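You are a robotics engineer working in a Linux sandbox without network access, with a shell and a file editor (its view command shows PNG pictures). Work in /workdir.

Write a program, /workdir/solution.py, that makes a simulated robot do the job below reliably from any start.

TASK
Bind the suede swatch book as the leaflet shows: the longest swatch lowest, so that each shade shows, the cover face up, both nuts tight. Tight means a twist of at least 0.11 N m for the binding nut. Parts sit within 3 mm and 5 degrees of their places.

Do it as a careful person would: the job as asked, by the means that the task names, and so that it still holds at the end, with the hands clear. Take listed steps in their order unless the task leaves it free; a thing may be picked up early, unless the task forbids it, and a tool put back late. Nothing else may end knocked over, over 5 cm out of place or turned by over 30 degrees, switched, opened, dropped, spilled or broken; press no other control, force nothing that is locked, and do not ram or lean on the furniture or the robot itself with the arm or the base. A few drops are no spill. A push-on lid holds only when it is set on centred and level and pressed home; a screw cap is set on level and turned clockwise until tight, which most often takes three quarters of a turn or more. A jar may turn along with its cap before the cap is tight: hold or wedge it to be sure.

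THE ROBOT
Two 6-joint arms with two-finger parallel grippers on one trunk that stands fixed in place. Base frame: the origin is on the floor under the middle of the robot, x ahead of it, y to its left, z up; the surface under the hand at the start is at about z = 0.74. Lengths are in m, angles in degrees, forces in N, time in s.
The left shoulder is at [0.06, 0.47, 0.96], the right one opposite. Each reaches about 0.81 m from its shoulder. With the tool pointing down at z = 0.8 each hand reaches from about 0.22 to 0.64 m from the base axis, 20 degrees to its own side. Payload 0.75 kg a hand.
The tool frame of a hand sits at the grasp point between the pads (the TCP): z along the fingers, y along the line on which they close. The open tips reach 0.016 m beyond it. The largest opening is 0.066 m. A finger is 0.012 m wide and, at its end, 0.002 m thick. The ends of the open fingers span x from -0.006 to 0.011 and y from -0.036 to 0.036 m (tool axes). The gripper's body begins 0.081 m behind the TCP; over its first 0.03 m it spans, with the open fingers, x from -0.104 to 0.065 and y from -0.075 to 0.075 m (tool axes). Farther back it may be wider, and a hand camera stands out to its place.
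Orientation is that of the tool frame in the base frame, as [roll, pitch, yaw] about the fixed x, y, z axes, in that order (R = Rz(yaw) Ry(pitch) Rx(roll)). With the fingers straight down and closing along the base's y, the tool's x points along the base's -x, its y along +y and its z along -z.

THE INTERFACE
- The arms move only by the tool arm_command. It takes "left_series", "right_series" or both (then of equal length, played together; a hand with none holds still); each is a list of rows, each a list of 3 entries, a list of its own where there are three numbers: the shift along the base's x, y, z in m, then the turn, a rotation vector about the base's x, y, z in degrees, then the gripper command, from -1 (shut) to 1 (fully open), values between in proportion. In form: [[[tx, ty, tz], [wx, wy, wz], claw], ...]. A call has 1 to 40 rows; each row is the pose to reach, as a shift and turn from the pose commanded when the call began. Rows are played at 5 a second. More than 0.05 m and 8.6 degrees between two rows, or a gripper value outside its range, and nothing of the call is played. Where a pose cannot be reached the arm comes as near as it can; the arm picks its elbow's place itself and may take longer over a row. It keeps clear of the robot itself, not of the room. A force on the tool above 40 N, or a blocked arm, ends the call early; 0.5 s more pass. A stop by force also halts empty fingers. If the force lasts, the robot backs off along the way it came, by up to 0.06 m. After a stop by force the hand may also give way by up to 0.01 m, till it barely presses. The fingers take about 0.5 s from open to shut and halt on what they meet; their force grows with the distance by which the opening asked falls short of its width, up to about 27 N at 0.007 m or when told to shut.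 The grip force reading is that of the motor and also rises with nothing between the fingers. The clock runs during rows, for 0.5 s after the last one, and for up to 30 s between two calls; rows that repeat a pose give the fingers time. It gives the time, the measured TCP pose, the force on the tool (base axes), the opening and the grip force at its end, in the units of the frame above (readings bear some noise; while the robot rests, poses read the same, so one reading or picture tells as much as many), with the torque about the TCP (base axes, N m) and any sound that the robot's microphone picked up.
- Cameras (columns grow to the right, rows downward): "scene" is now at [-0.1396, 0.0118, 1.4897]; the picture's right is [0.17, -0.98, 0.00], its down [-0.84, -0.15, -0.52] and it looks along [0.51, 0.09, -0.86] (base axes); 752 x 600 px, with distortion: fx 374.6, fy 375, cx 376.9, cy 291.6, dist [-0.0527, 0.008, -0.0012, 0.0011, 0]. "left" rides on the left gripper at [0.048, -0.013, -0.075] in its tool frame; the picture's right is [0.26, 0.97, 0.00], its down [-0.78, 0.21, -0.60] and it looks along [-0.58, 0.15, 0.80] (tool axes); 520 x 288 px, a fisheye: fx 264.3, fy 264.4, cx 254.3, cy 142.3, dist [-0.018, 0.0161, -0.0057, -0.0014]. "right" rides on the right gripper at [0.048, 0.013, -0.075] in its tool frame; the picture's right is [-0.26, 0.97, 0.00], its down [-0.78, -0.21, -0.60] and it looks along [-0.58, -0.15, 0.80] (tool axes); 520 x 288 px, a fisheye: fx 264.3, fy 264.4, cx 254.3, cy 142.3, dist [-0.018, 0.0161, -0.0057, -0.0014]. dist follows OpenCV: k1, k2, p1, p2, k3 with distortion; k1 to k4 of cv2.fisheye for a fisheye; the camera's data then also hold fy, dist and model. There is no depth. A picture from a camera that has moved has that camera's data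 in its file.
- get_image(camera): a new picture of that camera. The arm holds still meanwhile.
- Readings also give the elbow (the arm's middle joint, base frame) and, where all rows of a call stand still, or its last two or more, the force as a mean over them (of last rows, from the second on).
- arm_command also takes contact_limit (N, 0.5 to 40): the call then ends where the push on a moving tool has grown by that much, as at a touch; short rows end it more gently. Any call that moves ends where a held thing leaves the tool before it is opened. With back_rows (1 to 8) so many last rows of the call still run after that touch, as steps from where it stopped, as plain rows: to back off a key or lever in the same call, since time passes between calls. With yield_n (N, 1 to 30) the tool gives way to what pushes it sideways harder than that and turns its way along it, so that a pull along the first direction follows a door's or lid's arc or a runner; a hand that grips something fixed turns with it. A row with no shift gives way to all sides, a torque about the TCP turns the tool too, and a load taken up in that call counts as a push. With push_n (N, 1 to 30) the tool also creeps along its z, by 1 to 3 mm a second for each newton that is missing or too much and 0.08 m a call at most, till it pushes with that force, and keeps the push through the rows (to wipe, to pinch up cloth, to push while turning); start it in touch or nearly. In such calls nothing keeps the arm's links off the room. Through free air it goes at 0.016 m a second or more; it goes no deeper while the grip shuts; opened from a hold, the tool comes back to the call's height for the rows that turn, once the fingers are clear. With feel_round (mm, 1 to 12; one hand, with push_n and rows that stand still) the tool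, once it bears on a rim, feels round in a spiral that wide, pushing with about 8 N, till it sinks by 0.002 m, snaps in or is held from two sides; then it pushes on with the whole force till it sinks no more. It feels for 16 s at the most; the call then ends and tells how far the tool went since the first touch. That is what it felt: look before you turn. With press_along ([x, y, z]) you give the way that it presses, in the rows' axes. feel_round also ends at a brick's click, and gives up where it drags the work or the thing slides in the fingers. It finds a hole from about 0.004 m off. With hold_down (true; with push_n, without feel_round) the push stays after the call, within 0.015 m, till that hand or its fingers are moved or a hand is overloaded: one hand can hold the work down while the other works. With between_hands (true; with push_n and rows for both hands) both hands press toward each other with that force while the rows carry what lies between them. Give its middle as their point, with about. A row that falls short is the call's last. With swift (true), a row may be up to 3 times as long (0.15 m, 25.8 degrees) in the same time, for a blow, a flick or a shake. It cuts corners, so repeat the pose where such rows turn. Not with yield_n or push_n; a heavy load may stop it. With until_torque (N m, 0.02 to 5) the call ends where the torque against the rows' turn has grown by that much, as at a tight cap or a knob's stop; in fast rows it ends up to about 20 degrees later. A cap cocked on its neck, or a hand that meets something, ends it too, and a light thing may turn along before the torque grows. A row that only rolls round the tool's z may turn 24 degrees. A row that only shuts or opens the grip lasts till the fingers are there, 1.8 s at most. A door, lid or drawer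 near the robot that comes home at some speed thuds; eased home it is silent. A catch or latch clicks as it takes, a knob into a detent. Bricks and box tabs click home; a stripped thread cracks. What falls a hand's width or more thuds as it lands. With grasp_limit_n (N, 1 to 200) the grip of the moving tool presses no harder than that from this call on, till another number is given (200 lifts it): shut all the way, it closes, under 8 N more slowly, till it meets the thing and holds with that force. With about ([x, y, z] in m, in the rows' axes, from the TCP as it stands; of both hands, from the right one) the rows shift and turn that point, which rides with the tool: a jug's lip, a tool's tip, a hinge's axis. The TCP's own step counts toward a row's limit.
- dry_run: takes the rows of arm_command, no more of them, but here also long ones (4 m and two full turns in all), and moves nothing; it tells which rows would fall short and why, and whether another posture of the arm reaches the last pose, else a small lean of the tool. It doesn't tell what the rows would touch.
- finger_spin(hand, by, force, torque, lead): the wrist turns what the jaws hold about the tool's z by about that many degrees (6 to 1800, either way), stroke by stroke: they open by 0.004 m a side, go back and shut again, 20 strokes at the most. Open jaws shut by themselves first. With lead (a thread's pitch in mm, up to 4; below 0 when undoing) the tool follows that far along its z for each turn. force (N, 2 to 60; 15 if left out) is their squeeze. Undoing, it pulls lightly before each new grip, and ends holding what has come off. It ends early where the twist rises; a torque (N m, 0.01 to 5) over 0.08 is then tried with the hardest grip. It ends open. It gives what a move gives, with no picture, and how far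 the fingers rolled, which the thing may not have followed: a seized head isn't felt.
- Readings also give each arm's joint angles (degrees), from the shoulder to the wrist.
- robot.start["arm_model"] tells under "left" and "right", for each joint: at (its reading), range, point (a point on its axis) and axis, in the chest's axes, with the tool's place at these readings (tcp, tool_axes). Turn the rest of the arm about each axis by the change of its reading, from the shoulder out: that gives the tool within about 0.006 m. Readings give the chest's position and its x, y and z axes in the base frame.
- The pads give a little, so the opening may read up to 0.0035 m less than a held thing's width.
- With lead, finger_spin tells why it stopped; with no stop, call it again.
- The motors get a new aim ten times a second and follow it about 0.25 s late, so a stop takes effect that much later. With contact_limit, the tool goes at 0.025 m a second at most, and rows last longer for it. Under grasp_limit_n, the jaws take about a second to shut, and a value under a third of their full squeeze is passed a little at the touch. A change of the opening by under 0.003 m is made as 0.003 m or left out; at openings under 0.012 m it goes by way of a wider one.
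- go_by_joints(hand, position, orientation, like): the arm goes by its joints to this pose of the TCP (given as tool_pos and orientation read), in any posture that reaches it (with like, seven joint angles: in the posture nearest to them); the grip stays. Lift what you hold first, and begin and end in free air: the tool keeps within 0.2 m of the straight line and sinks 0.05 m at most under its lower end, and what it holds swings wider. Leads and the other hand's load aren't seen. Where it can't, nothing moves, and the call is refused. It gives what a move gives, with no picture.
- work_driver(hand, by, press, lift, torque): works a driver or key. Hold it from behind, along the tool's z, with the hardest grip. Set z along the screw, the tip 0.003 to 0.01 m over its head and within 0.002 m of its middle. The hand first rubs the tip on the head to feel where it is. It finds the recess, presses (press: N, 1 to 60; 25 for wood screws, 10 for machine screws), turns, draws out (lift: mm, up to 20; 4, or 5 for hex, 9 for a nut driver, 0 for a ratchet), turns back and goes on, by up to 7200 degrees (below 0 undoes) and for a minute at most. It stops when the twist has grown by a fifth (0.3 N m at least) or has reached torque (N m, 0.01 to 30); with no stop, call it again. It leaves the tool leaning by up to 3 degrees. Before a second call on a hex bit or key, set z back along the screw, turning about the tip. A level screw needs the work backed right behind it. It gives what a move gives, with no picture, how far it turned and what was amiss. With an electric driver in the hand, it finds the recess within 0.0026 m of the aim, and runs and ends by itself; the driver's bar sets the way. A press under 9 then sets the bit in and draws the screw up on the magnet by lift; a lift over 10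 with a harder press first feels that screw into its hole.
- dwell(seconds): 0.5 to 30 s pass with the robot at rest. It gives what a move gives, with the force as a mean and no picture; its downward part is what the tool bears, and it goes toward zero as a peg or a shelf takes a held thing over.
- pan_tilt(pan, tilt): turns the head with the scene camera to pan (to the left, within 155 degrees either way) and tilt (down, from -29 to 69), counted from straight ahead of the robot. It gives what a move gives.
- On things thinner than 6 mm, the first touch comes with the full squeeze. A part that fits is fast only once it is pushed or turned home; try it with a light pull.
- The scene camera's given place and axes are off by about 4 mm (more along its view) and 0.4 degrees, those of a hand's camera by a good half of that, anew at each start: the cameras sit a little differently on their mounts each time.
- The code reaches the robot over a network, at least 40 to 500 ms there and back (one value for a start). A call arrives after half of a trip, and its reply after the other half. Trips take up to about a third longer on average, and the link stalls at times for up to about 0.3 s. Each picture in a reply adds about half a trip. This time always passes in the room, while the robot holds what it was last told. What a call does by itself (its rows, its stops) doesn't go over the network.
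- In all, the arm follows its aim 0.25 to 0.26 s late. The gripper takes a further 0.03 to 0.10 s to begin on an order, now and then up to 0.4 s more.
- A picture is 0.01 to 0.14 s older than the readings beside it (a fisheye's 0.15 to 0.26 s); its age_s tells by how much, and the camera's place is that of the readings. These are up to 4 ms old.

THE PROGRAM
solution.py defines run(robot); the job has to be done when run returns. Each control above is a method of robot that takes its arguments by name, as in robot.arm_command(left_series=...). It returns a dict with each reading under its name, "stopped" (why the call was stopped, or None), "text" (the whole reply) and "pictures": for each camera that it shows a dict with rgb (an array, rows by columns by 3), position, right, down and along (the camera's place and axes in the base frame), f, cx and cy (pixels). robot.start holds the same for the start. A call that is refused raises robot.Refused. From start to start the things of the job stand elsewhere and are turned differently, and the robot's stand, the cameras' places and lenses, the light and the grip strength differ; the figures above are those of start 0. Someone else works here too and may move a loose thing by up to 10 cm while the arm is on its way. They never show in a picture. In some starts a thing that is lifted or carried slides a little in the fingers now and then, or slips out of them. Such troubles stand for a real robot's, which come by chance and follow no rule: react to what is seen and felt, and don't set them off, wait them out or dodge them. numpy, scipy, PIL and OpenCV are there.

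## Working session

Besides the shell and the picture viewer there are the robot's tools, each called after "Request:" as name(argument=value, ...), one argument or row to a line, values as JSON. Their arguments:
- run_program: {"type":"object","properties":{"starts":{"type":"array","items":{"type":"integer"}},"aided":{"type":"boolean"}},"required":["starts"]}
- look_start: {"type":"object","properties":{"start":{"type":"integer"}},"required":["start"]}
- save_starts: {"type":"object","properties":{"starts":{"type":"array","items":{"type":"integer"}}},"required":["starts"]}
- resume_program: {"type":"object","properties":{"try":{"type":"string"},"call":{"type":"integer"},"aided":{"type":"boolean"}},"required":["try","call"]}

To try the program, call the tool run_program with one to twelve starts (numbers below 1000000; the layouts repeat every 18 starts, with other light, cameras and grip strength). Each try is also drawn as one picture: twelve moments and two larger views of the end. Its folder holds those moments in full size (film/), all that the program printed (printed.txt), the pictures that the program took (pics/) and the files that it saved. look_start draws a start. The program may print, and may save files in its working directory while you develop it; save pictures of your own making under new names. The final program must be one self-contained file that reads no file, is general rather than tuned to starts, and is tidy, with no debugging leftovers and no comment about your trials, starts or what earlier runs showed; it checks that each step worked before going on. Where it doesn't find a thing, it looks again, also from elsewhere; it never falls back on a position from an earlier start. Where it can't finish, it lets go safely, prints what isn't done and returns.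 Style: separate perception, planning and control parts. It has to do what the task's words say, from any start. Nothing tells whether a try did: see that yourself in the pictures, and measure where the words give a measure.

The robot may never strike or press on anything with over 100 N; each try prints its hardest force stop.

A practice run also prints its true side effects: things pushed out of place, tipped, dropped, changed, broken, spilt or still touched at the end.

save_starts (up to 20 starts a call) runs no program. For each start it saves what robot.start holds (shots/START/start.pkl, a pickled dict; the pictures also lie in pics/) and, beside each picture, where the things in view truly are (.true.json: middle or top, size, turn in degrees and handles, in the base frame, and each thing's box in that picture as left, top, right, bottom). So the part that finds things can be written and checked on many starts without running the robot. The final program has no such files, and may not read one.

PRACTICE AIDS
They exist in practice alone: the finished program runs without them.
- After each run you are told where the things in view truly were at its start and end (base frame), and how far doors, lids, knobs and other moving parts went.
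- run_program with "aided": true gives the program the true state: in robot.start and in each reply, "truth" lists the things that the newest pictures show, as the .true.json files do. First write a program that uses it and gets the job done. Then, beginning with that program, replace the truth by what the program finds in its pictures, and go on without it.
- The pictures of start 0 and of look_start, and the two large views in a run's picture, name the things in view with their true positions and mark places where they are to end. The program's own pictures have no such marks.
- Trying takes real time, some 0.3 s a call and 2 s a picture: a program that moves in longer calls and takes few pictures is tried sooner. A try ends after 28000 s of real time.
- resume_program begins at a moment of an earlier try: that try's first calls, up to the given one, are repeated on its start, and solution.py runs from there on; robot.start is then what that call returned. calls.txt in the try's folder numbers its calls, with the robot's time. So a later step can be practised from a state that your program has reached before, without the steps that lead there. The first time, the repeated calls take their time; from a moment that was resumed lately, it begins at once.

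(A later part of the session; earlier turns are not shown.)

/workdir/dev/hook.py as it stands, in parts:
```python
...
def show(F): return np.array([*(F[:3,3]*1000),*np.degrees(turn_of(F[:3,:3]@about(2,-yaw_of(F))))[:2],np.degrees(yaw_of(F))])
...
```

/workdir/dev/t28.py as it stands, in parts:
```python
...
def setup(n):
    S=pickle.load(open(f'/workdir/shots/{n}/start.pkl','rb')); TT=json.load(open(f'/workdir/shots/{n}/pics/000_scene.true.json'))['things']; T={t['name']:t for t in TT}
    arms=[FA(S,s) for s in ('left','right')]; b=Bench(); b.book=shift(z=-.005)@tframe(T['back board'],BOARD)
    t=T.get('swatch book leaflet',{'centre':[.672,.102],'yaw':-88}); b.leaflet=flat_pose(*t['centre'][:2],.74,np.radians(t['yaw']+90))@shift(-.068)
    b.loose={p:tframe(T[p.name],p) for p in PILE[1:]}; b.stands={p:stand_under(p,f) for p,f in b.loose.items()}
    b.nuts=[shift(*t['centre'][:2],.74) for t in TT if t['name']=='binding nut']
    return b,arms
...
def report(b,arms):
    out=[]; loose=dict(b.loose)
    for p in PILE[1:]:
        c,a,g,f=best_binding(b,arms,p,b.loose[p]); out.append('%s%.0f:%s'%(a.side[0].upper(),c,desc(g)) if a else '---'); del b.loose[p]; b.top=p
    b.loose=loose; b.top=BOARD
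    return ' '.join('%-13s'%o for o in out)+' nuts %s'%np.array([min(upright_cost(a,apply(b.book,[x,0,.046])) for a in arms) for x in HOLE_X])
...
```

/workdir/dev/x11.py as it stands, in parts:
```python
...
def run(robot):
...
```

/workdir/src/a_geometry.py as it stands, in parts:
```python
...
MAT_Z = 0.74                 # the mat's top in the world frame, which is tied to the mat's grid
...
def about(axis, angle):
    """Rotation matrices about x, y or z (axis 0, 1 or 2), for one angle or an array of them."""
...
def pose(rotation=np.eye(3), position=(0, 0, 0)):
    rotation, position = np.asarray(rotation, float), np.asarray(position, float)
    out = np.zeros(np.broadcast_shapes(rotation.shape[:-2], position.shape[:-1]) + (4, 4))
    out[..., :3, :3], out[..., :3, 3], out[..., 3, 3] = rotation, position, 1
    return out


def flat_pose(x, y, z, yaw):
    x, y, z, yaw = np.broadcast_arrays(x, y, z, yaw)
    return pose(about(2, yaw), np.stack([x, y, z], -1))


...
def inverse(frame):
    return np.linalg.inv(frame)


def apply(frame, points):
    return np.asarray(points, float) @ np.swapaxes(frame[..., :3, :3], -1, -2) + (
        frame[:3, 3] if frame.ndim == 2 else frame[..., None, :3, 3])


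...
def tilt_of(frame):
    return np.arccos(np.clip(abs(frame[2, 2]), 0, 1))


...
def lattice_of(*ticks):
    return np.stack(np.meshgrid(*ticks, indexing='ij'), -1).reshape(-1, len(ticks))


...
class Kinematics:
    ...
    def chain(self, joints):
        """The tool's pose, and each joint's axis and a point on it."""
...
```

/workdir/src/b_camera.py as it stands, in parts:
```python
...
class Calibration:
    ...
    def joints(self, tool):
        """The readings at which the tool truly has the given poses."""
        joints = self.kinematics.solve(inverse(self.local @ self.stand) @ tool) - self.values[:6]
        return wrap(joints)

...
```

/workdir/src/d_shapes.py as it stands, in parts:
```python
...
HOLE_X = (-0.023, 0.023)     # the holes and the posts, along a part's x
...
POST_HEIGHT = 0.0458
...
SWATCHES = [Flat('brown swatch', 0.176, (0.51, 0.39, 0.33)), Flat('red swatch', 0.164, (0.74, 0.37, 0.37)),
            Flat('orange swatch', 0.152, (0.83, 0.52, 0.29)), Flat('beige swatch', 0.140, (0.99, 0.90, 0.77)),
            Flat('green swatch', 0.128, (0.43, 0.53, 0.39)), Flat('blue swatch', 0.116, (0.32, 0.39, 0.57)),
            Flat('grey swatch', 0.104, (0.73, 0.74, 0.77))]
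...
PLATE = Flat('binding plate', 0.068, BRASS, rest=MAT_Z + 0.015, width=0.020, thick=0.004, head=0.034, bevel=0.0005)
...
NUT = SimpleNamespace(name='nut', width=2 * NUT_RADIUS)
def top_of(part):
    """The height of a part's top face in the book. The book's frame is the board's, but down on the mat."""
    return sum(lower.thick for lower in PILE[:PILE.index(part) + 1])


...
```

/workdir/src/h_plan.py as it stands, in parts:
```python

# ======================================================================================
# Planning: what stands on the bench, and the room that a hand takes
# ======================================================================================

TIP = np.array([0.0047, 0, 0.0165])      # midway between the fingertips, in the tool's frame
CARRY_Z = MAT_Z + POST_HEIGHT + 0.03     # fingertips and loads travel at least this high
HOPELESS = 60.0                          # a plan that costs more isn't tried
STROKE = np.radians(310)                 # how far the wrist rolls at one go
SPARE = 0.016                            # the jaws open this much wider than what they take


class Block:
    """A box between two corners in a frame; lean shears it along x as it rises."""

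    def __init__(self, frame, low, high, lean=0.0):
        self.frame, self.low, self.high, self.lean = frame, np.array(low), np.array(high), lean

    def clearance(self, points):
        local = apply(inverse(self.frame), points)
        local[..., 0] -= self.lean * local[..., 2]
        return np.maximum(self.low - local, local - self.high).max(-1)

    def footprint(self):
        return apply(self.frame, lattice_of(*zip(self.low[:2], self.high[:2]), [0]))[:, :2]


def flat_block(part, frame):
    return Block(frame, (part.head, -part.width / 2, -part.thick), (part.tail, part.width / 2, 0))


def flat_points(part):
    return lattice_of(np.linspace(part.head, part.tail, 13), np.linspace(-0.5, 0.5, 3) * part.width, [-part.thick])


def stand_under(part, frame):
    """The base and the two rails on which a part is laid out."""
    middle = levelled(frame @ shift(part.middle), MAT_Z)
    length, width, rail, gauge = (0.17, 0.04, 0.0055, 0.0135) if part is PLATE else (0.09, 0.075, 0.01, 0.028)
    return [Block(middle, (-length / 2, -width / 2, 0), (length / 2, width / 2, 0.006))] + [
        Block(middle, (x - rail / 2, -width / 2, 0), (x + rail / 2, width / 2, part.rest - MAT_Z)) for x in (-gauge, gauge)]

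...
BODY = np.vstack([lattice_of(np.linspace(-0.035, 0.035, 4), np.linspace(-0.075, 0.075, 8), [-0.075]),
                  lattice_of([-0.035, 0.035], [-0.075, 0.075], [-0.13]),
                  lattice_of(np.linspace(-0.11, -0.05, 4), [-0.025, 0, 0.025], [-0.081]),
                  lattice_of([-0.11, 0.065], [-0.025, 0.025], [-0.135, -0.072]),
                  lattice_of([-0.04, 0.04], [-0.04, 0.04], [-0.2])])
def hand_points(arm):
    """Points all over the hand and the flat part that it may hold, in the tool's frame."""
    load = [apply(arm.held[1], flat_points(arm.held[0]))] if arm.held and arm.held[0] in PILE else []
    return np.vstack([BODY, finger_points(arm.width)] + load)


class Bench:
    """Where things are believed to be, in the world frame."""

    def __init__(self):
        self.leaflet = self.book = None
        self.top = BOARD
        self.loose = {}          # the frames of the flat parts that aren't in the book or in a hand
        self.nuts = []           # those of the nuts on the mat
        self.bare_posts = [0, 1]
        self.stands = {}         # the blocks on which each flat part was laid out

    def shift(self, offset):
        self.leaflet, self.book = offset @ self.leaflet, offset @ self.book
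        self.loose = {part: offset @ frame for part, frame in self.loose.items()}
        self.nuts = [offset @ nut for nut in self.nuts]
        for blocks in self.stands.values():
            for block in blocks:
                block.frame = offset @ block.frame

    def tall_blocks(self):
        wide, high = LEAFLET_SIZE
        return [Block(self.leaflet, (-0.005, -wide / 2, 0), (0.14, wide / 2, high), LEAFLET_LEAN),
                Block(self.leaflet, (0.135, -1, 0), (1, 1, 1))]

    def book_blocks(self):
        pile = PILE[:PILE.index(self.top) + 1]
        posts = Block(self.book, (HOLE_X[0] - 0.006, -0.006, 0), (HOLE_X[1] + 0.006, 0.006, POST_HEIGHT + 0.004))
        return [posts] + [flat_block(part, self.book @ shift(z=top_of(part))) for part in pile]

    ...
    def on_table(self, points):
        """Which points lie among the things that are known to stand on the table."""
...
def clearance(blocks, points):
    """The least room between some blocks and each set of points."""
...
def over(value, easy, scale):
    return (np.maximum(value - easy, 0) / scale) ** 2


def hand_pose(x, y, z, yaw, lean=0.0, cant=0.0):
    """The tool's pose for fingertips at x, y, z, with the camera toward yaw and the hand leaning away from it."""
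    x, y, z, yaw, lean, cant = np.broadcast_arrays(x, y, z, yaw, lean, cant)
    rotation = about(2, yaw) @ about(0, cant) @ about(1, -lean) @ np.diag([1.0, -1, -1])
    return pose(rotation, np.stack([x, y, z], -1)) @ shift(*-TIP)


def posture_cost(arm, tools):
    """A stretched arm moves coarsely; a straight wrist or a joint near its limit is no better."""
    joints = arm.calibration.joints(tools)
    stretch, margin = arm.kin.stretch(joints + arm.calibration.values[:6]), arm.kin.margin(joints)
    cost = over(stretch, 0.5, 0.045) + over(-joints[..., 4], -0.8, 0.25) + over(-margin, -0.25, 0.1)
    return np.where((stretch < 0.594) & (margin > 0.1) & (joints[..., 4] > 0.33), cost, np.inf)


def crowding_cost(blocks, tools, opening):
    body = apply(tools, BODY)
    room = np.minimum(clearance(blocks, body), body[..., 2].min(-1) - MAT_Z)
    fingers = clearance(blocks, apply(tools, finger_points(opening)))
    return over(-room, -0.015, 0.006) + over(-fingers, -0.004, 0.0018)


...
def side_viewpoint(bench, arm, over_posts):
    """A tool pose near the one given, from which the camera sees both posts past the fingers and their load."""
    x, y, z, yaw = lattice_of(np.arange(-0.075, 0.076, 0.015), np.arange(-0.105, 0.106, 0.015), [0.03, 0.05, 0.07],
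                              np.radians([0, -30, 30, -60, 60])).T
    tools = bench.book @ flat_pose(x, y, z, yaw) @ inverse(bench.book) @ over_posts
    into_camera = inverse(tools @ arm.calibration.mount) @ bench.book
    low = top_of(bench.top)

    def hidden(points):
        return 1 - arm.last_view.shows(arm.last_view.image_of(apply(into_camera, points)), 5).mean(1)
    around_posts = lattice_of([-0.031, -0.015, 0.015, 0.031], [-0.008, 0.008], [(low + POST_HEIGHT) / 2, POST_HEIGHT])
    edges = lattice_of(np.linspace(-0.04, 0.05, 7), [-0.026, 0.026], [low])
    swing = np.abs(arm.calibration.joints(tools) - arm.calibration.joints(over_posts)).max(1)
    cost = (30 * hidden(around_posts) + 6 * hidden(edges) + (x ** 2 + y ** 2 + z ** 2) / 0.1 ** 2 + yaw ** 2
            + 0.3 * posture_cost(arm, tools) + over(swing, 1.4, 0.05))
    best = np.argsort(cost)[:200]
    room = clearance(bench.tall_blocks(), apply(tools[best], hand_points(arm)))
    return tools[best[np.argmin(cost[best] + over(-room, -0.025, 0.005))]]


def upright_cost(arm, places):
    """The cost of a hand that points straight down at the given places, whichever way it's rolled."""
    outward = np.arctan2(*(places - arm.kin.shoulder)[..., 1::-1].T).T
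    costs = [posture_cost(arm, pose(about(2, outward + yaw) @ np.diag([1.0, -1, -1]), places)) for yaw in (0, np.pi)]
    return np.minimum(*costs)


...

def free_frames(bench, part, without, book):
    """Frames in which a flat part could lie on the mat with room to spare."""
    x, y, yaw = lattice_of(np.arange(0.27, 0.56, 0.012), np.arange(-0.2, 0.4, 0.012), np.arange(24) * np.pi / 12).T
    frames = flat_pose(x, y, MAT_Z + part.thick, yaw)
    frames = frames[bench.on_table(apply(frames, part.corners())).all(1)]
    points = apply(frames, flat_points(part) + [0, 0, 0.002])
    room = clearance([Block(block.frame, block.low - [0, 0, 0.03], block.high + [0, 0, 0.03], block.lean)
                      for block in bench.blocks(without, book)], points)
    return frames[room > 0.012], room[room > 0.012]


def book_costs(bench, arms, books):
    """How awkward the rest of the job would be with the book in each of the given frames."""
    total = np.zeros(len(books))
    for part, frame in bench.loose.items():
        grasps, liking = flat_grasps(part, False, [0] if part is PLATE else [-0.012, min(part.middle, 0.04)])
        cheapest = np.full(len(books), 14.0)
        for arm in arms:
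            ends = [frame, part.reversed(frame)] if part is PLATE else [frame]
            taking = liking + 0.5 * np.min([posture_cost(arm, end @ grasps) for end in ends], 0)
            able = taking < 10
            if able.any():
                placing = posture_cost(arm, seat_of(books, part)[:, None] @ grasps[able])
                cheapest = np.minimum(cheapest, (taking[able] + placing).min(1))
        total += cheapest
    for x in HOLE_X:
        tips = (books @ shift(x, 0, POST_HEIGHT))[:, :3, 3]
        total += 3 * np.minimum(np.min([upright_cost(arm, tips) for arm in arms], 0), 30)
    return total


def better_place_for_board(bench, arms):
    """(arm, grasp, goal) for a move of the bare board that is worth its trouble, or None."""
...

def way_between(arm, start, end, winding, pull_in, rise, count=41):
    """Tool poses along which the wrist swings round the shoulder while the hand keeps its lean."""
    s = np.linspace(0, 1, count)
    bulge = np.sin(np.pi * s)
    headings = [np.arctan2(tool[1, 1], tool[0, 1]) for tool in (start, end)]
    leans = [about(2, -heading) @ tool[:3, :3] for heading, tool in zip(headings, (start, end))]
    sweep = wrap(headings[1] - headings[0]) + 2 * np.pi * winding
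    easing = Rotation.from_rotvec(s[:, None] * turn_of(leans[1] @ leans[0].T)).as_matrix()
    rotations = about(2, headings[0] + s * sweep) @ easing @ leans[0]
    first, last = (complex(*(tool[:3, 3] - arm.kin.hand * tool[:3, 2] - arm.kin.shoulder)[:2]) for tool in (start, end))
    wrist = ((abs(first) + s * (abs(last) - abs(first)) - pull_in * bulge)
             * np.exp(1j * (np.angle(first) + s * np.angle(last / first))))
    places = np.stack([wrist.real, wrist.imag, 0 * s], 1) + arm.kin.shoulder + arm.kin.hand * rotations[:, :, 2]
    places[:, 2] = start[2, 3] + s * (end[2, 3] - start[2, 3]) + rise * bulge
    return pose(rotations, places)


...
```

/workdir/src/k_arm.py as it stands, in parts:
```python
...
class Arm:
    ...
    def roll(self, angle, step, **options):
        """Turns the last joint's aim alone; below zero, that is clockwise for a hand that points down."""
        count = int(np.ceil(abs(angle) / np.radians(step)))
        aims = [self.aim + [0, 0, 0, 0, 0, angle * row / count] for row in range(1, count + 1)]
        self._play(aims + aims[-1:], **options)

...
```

```bash
cd /workdir && cp -r src /tmp/src_w4 && python - <<'EOF'
import re
p='src/h_plan.py'; s=open(p).read()
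s=s.replace("""    def footprint(self):
        return apply(self.frame, lattice_of(*zip(self.low[:2], self.high[:2]), [0]))[:, :2]
""","""    def footprint(self):
        return apply(self.frame, lattice_of(*zip(self.low, self.high)))[:, :2]
""")
s=s.replace('''class Bench:
''','''def forearm_frame(arm, tool):
    """A frame at the elbow, with z toward the wrist."""
    _, axes, points = arm.kin.chain(arm.calibration.joints(tool) + arm.calibration.values[:6])
    along = (points[3] - points[2]) / arm.kin.fore
    return arm.calibration.stand @ pose(np.stack([np.cross(axes[2], along), axes[2], along], 1), points[2])


def arm_blocks(arm, tool):
    """Boxes round an arm from the elbow on, with its fingers shut."""
    return [Block(tool, (-0.02, -0.025, -0.08), (0.02, 0.025, 0.0)),
            Block(tool, (-0.11, -0.025, -0.135), (0.065, 0.025, -0.072)),
            Block(tool, (-0.035, -0.075, -0.135), (0.035, 0.075, -0.075)),
            Block(tool, (-0.04, -0.04, -arm.kin.hand - 0.03), (0.04, 0.04, -0.135)),
            Block(forearm_frame(arm, tool), (-0.035, -0.035, 0), (0.035, 0.035, arm.kin.fore))]


class Bench:
''')
s=s.replace("""        self.bare_posts = [0, 1]
        self.stands = {}         # the blocks on which each flat part was laid out
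""","""        self.capped = {}         # for each post with a nut on, the height of that nut's underside in the book
        self.stands = {}         # the blocks on which each flat part was laid out
        self.holder = []         # the blocks of an arm that holds the book down

    @property
    def bare_posts(self):
        return [post for post in (0, 1) if post not in self.capped]

    def post_tip(self, post):
        return self.book @ shift(HOLE_X[post], 0, POST_HEIGHT)

    def with_holder(self, blocks):
        bench = copy.copy(self)
        bench.holder = blocks
        return bench
""")
s=s.replace("""                Block(self.leaflet, (0.135, -1, 0), (1, 1, 1))]
""","""                Block(self.leaflet, (0.135, -1, 0), (1, 1, 1))] + self.holder
""")
s=s.replace("""        posts = Block(self.book, (HOLE_X[0] - 0.006, -0.006, 0), (HOLE_X[1] + 0.006, 0.006, POST_HEIGHT + 0.004))
""","""        posts = Block(self.book, (HOLE_X[0] - 0.009, -0.009, 0), (HOLE_X[1] + 0.009, 0.009, POST_HEIGHT + 0.005))
""")
s=s.replace("""    best = np.argsort(cost)[:200]
    room = clearance(bench.tall_blocks(), apply(tools[best], hand_points(arm)))
    return tools[best[np.argmin(cost[best] + over(-room, -0.025, 0.005))]]
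""","""    best = np.argsort(cost)[:200]
    halfway = bench.book @ flat_pose(x / 2, y / 2, z / 2, yaw / 2)[best] @ inverse(bench.book) @ over_posts
    room = np.minimum(*(clearance(bench.tall_blocks(), apply(way, hand_points(arm))) for way in (tools[best], halfway)))
    return tools[best[np.argmin(cost[best] + over(-room, -0.025, 0.005))]]
""")
a=s.index('def upright_cost'); b=s.index('def free_frames')
nuts=s[a:b]
s=s[:a]+s[b:]
a=s.index('def free_frames'); b=s.index('def way_between')
board=s[a:b]; s=s[:a]+s[b:]
open(p,'w').write(s)
open('src/i_plan_nuts.py','w').write('''

# ======================================================================================
# Planning: the nuts, and a place for the book at which all of the job can be done
# ======================================================================================

UPRIGHT = np.diag([1.0, -1, -1])         # the axes of a hand that points straight down


def upright_cost(arm, places):
    """The cost of a hand that points straight down at the given places, whichever way it's rolled."""
    outward = np.arctan2(*(places - arm.kin.shoulder)[..., 1::-1].T).T
    return np.minimum(*(posture_cost(arm, pose(about(2, outward + yaw) @ UPRIGHT, places)) for yaw in (0, np.pi)))


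def at_roll(arm, frame, point, roll):
    """The frame turned about its z so that the hand which brings point there has the given roll."""
    frames = frame @ pose(about(2, np.arange(180) * np.pi / 90))
    return frames[np.argmin(np.abs(arm.calibration.joints(frames @ inverse(point))[:, 5] - roll))]


def swept_points(arm, tip):
    """Rolls of an upright hand over a post's tip, and points of that hand and its forearm for each."""
    tools = tip @ pose(about(2, np.arange(36) * np.pi / 18) @ UPRIGHT, (0, 0, 0.012))
    rolls = arm.calibration.joints(tools)[:, 5]
    order = [index for index in np.argsort(rolls) if abs(rolls[index]) <= STROKE / 2]
    forearm = apply(forearm_frame(arm, tools[order[0]]),
                    lattice_of([-0.035, 0.035], [-0.035, 0.035], np.linspace(0, arm.kin.fore, 8)))
    return rolls[order], np.array([np.vstack([apply(tools[index], BODY), forearm]) for index in order])


def free_stroke(blocks, rolls, points):
    """The first and the last roll of the longest clockwise stroke that keeps clear of the blocks."""
    room = np.minimum(clearance(blocks, points), clearance(blocks, points + [0, 0, 0.03]))
    edges = np.flatnonzero(np.diff(np.concatenate([[0], room > 0.02, [0]]))).reshape(-1, 2)
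    low, high = max(edges, key=lambda run: run[1] - run[0], default=(0, 1))
    return rolls[high - 1], rolls[low]


def holding_poses():
    """Poses, in the book's frame, of shut fingers on a swatch's tail, and how little each is liked."""
    part = SWATCHES[1]
    yaw, lean, cant = lattice_of(np.arange(16) * np.pi / 8, np.radians([-35, -20, 0, 20, 30]), np.radians([-30, 0, 30])).T
    depth = 0.005 * np.abs(np.sin(lean))
    return hand_pose(part.tail - 0.005, 0, top_of(part) + depth, yaw, lean, cant), (lean / 0.7) ** 2 + (cant / 0.5) ** 2


def best_hold(bench, arms, post):
    """The cheapest way for one arm to hold the book down while the other turns a nut on a post."""
    poses, liking = holding_poses()
    tools, best = bench.book @ poses, SimpleNamespace(cost=np.inf)
    crowding = crowding_cost(bench.blocks(book=False) + bench.book_blocks()[:1], tools, 0)
    for turner, holder in (arms, arms[::-1]):
        costs = (liking + crowding + 0.5 * posture_cost(holder, tools)
                 + 3 * upright_cost(turner, bench.post_tip(post)[None, :3, 3] + [0, 0, 0.015]))
        if costs.min() == np.inf:
            continue
        rolls, points = swept_points(turner, bench.post_tip(post))
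        for index in np.argsort(costs):
            if costs[index] >= best.cost:
                break
            blocks = arm_blocks(holder, tools[index])
            first, last = free_stroke(bench.tall_blocks() + blocks, rolls, points)
            cost = costs[index] + over(last - first, -STROKE, 1.5) + over(last - first, -2.8, 0.2)
            if cost < best.cost:
                best = SimpleNamespace(cost=cost, turner=turner, holder=holder, pose=poses[index], blocks=blocks,
                                       first=first, last=last)
    return best


def nut_grasps(lean):
    """Grasps of a nut from all round, in its frame. An upright hand has the nut close to its own axis."""
    yaw, off = np.arange(24) * np.pi / 12, 0 if lean else 0.003
    return hand_pose(off * np.cos(yaw), off * np.sin(yaw), 0.002 + 0.005 * abs(np.sin(lean)), yaw, lean)


def best_nut_grasp(bench, arm, nut, lean=0.0, without=None):
    """The cheapest (cost, grasp) of a nut that stands on the mat."""
    grasps = nut_grasps(lean)
    cost = (0.5 * posture_cost(arm, nut @ grasps) + (lean / 0.5) ** 2
            + crowding_cost(bench.blocks(nut if without is None else without), nut @ grasps, NUT.width + SPARE))
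    return cost.min(), grasps[np.argmin(cost)]


def nut_spots(bench, hold, nut):
    """Free frames on the mat from which the turning arm can take a nut while the book is held, with their costs."""
    places = lattice_of(np.arange(0.27, 0.56, 0.015), np.arange(-0.2, 0.42, 0.015), [MAT_Z])
    room = clearance(bench.blocks(nut), places[:, None] + [0, 0, 0.003])
    places = places[bench.on_table(places) & (room > 0.03) & np.isfinite(upright_cost(hold.turner, places + [0, 0, 0.02]))]
    held = bench.with_holder(hold.blocks)
    spots = [(best_nut_grasp(held, hold.turner, shift(*place), without=nut)[0], shift(*place)) for place in places]
    return sorted(spots, key=lambda spot: spot[0])


def best_nut_staging(bench, arms, hold, nut):
    """The cheapest (cost, arm, grasp, goal) that brings a nut within reach of the turning arm."""
    best, spots = (np.inf, None, None, None), nut_spots(bench, hold, nut)
    for arm in arms:
        for lean in np.radians([0, 15, 30, -20, -40]):
            taking, grasp = best_nut_grasp(bench, arm, nut, lean)
            for again, spot in spots:
                cost = taking + again + np.linalg.norm((spot - nut)[:2, 3]) / 0.15
                if cost < best[0] and np.isfinite(posture_cost(arm, spot @ nut_grasps(lean))).any():
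                    placing, last = best_nut_grasp(bench, arm, spot, lean, without=nut)
                    if cost + placing < best[0]:
                        best = cost + placing, arm, grasp, spot @ last @ inverse(grasp)
    return best


'''+board.rstrip()+'\n')
p='src/i_plan_nuts.py'; s=open(p).read()
s=s.replace("""    for x in HOLE_X:
        tips = (books @ shift(x, 0, POST_HEIGHT))[:, :3, 3]
        total += 3 * np.minimum(np.min([upright_cost(arm, tips) for arm in arms], 0), 30)
    return total
""","""    poses, liking = holding_poses()
    away = poses[:, 0, 2] < -0.3
    holding = [(liking[away] + 0.5 * posture_cost(arm, books[:, None] @ poses[away])).min(1) for arm in arms]
    for x in HOLE_X:
        tips = (books @ shift(x, 0, POST_HEIGHT + 0.015))[:, :3, 3]
        pairs = [3 * upright_cost(turner, tips) + hold for turner, hold in zip(arms, holding[::-1])]
        total += np.minimum(np.minimum(*pairs), 90)
    return total
""")
open(p,'w').write(s)
EOF
cat > dev/t35.py <<'EOF'
from t28 import *
for n in range(18):
    b,arms=setup(n); t0=time.time(); m=better_place_for_board(b,arms); t1=time.time()-t0
    if m: b.book=m[2]@shift(z=-.005)
    print('%2d'%n,report(b,arms)[:-22],show(b.book)[[0,1,5]].round().astype(int),'moved' if m else '','%.1fs'%t1)
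    b.loose={}; b.top=PLATE; out=''
    for post in (0,1):
        t0=time.time(); h=best_hold(b,arms,post)
        if h.cost==np.inf: out+=' NOHOLD'; continue
        out+=' | %s c%.1f %d..%d lean%d'%(h.turner.side[0],h.cost,np.degrees(h.first),np.degrees(h.last),np.degrees(tilt_of(h.pose)))
        held=b.with_holder(h.blocks); c,nut=min(((best_nut_grasp(held,h.turner,n_)[0],n_) for n_ in b.nuts),key=lambda o:o[0])
        out+=' nut(%d,%d) %.1f'%(*nut[:2,3]*1000,c)
        if c>6:
            c,a,g,goal=best_nut_staging(b,arms,h,nut)
            out+=' NOSTAGE' if a is None else ' >%s%.1f l%d (%d,%d)'%(a.side[0],c,np.degrees(np.arcsin(g[2,0])),*goal[:2,3]*1000)
        b.nuts=[x for x in b.nuts if x is not nut]; out+=' %.1fs'%(time.time()-t0)
    print('     ',out)
EOF
cd dev; time python t35.py
```

```text
 0 R2:4/h25      L0:-4/h20     L1:-4/t25     L0:24/t20     L0:16/h20     R1:20/h25     L0:8/t20      R2:16/h25     L2:0/t20   [ 390   88 -135] moved 2.0s
       | l c1.5 151..-148 lean35 nut(348,222) 0.1 0.2s | l c4.3 146..-43 lean41 nut(576,32) inf >l5.4 l29 (450,130) 3.1s
 1 R1:4/h20      L0:-4/h20     R2:24/h20     L1:-16/h20    L0:12/h20     R1:16/h20     L0:4/h20      R1:16/h20     L5:0/h30   [282 100 -90] moved 1.6s
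       | l c1.4 147..-152 lean35 nut(327,46) 4.0 0.2s | l c13.3 150..20 lean41 nut(301,-67) inf >r1.5 l14 (345,40) 1.7s
 2 L3:-20/t25    L0:-4/h20     L1:-4/t20     L1:-20/h20    L0:16/h20     R4:28/h30     L0:4/h20      L1:4/t30      L0:0/h20   [ 365  161 -102]  1.6s
       | l c1.4 150..-149 lean35 nut(438,128) 0.0 0.1s | l c6.7 145..-4 lean41 nut(613,-146) inf >r5.6 l-20 (285,85) 2.2s
 3 R3:4/h30      L1:-4/h10     L2:-8/t20     L0:20/t10     L1:-16/h10    R7:16/h30     L0:4/t10      R2:16/h30     L2:0/t20   [382 103 -90]  1.6s
       | l c1.1 146..-153 lean29 nut(290,120) 0.0 0.1s | l c12.8 150..10 lean41 nut(396,402) 0.4 0.3s
 4 R2:4/h25      L0:-4/h20     L0:-4/t20     L0:24/t20     L0:16/h25     R1:16/h25     L0:4/h20      L1:0/t30      L2:0/t20   [ 342  112 -135] moved 1.9s
       | l c1.4 153..-146 lean35 nut(414,121) 0.0 0.2s | l c3.9 149..-40 lean41 nut(407,165) 0.0 0.4s
 5 R1:4/h25      L0:0/t20      L1:-4/t25     L0:24/t20     L0:20/t25     R1:16/h25     L0:8/t20      R1:16/h20     L2:0/t20   [ 366   76 -135] moved 2.1s
       | l c1.5 154..-145 lean35 nut(345,205) 0.1 0.2s | l c4.2 149..-40 lean41 nut(478,29) inf >l1.9 l14 (435,115) 2.4s
 6 R1:0/h10      L1:-4/h25     R1:28/t10     L1:-16/h20    L0:16/h20     R1:8/h10      L0:8/h20      R0:8/t10      L5:0/h30   [294 -56  75] moved 2.0s
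       | r c0.9 154..-145 lean29 nut(652,275) inf >l5.9 l29 (360,-49) 1.4s | r c19.9 146..26 lean41 nut(479,177) inf >l2.7 l14 (360,-34) 1.7s
 7 R1:4/h25      L0:0/t25      L1:-4/t25     L0:24/t20     L0:20/t30     R1:16/h25     L0:8/t20      R1:12/h25     L1:0/t20   [ 378   76 -135] moved 2.3s
       | l c1.6 153..-146 lean35 nut(309,186) 0.2 0.2s | l c4.4 148..-41 lean41 nut(580,150) inf >l2.0 l14 (510,235) 2.4s
 8 R1:4/h30      L0:-4/h20     R2:24/h30     L0:-16/h20    L0:16/h10     R2:20/h30     L0:4/h20      R1:12/h30     L1:0/h20   [294 100 -75] moved 2.1s
       | l c0.8 151..-148 lean29 nut(479,229) 0.0 0.1s | l c15.2 153..23 lean41 nut(575,146) inf >l2.0 l14 (510,235) 2.4s
 9 R3:4/h30      L0:0/t25      L1:-4/t25     L0:24/t20     L0:16/h20     R2:20/h25     L0:8/t20      R4:16/h25     L1:0/t20   [ 390  100 -135] moved 2.1s
       | l c1.4 150..-149 lean35 nut(285,111) 0.3 0.2s | l c4.2 145..-44 lean41 nut(565,98) inf >l3.1 l14 (480,175) 2.6s
10 L2:-16/t30    L0:-4/h20     L0:-4/t20     L0:24/t20     L0:16/h20     R3:20/h30     L0:4/h20      L1:0/t25      L0:0/t20   [ 390  124 -135] moved 1.8s
       | l c1.4 148..-151 lean35 nut(302,156) 0.1 0.2s | l c3.8 154..-45 lean41 nut(653,-171) inf >r6.3 l29 (375,25) 2.0s
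11 L2:-12/t30    L0:-4/h20     L0:-4/t20     L0:24/t20     L0:16/h20     R3:20/h25     L0:4/h20      L2:0/t30      L0:0/t20   [ 378  112 -135] moved 2.2s
       | l c1.4 150..-149 lean35 nut(372,17) 0.6 0.2s | l c4.1 146..-43 lean41 nut(513,85) inf >l1.5 l14 (465,145) 1.9s
12 R1:4/h25      L0:0/t20      L1:-4/t25     L0:24/t20     L0:20/t25     R2:16/h25     L0:8/t20      R1:12/h25     L1:0/t10   [ 378   76 -135] moved 2.9s
       | l c1.6 153..-146 lean35 nut(416,4) 2.8 0.2s | l c4.4 148..-41 lean41 nut(615,-169) inf >r5.1 l-20 (285,70) 2.8s
13 L1:-8/t25     L0:-4/h20     L0:-4/t20     L0:24/t20     L0:16/h20     ---           L0:4/h20      L0:0/t25      L5:0/h10c  [ 438  208 -105] moved 1.6s
       | l c1.5 146..-153 lean29 nut(372,202) 0.0 0.0s | l c9.1 152..-17 lean41 nut(512,222) 0.0 0.2s
14 R2:4/h25      L0:-4/h20     L1:-4/t25     L0:24/t20     L0:16/h20     R2:24/h25     L0:8/t25      R1:16/h25     L1:0/t20   [ 390   88 -135] moved 1.9s
       | l c1.5 151..-148 lean35 nut(443,230) 0.0 0.2s | l c4.3 146..-43 lean41 nut(470,49) inf >l1.4 l14 (450,130) 2.0s
15 R3:36/h25     L0:-4/h20     L0:-4/t20     L0:24/t20     L0:16/h20     R2:20/h30     L0:4/h20      R4:16/h30     L4:0/t10c  [ 378  124 -135] moved 2.3s
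       | l c1.4 149..-150 lean35 nut(619,421) 0.9 0.2s | l c4.0 145..-44 lean41 nut(612,-188) inf >r4.2 l14 (360,25) 2.3s
16 L1:8/t30      L0:0/t20      L1:-4/t10     L0:24/t20     L0:20/t25     ---           L0:8/t20      L0:0/t20      L0:0/t20   [ 402  196 -150] moved 1.5s
       | l c2.0 145..-154 lean29 nut(439,124) 0.0 0.1s | l c4.6 151..-58 lean41 nut(303,275) 0.6 0.2s
17 R2:4/h25      L0:0/t25      L2:-4/t20     L0:24/t20     L1:20/t30     R1:16/h25     L0:8/t20      R2:16/h25     L3:0/t10c  [ 390   76 -135] moved 2.1s
       | l c1.8 152..-147 lean35 nut(332,189) 0.1 0.2s | l c4.8 147..-42 lean41 nut(296,63) 1.2 0.4s
real	1m18.314s
user	1m17.272s
sys	0m0.938s
```

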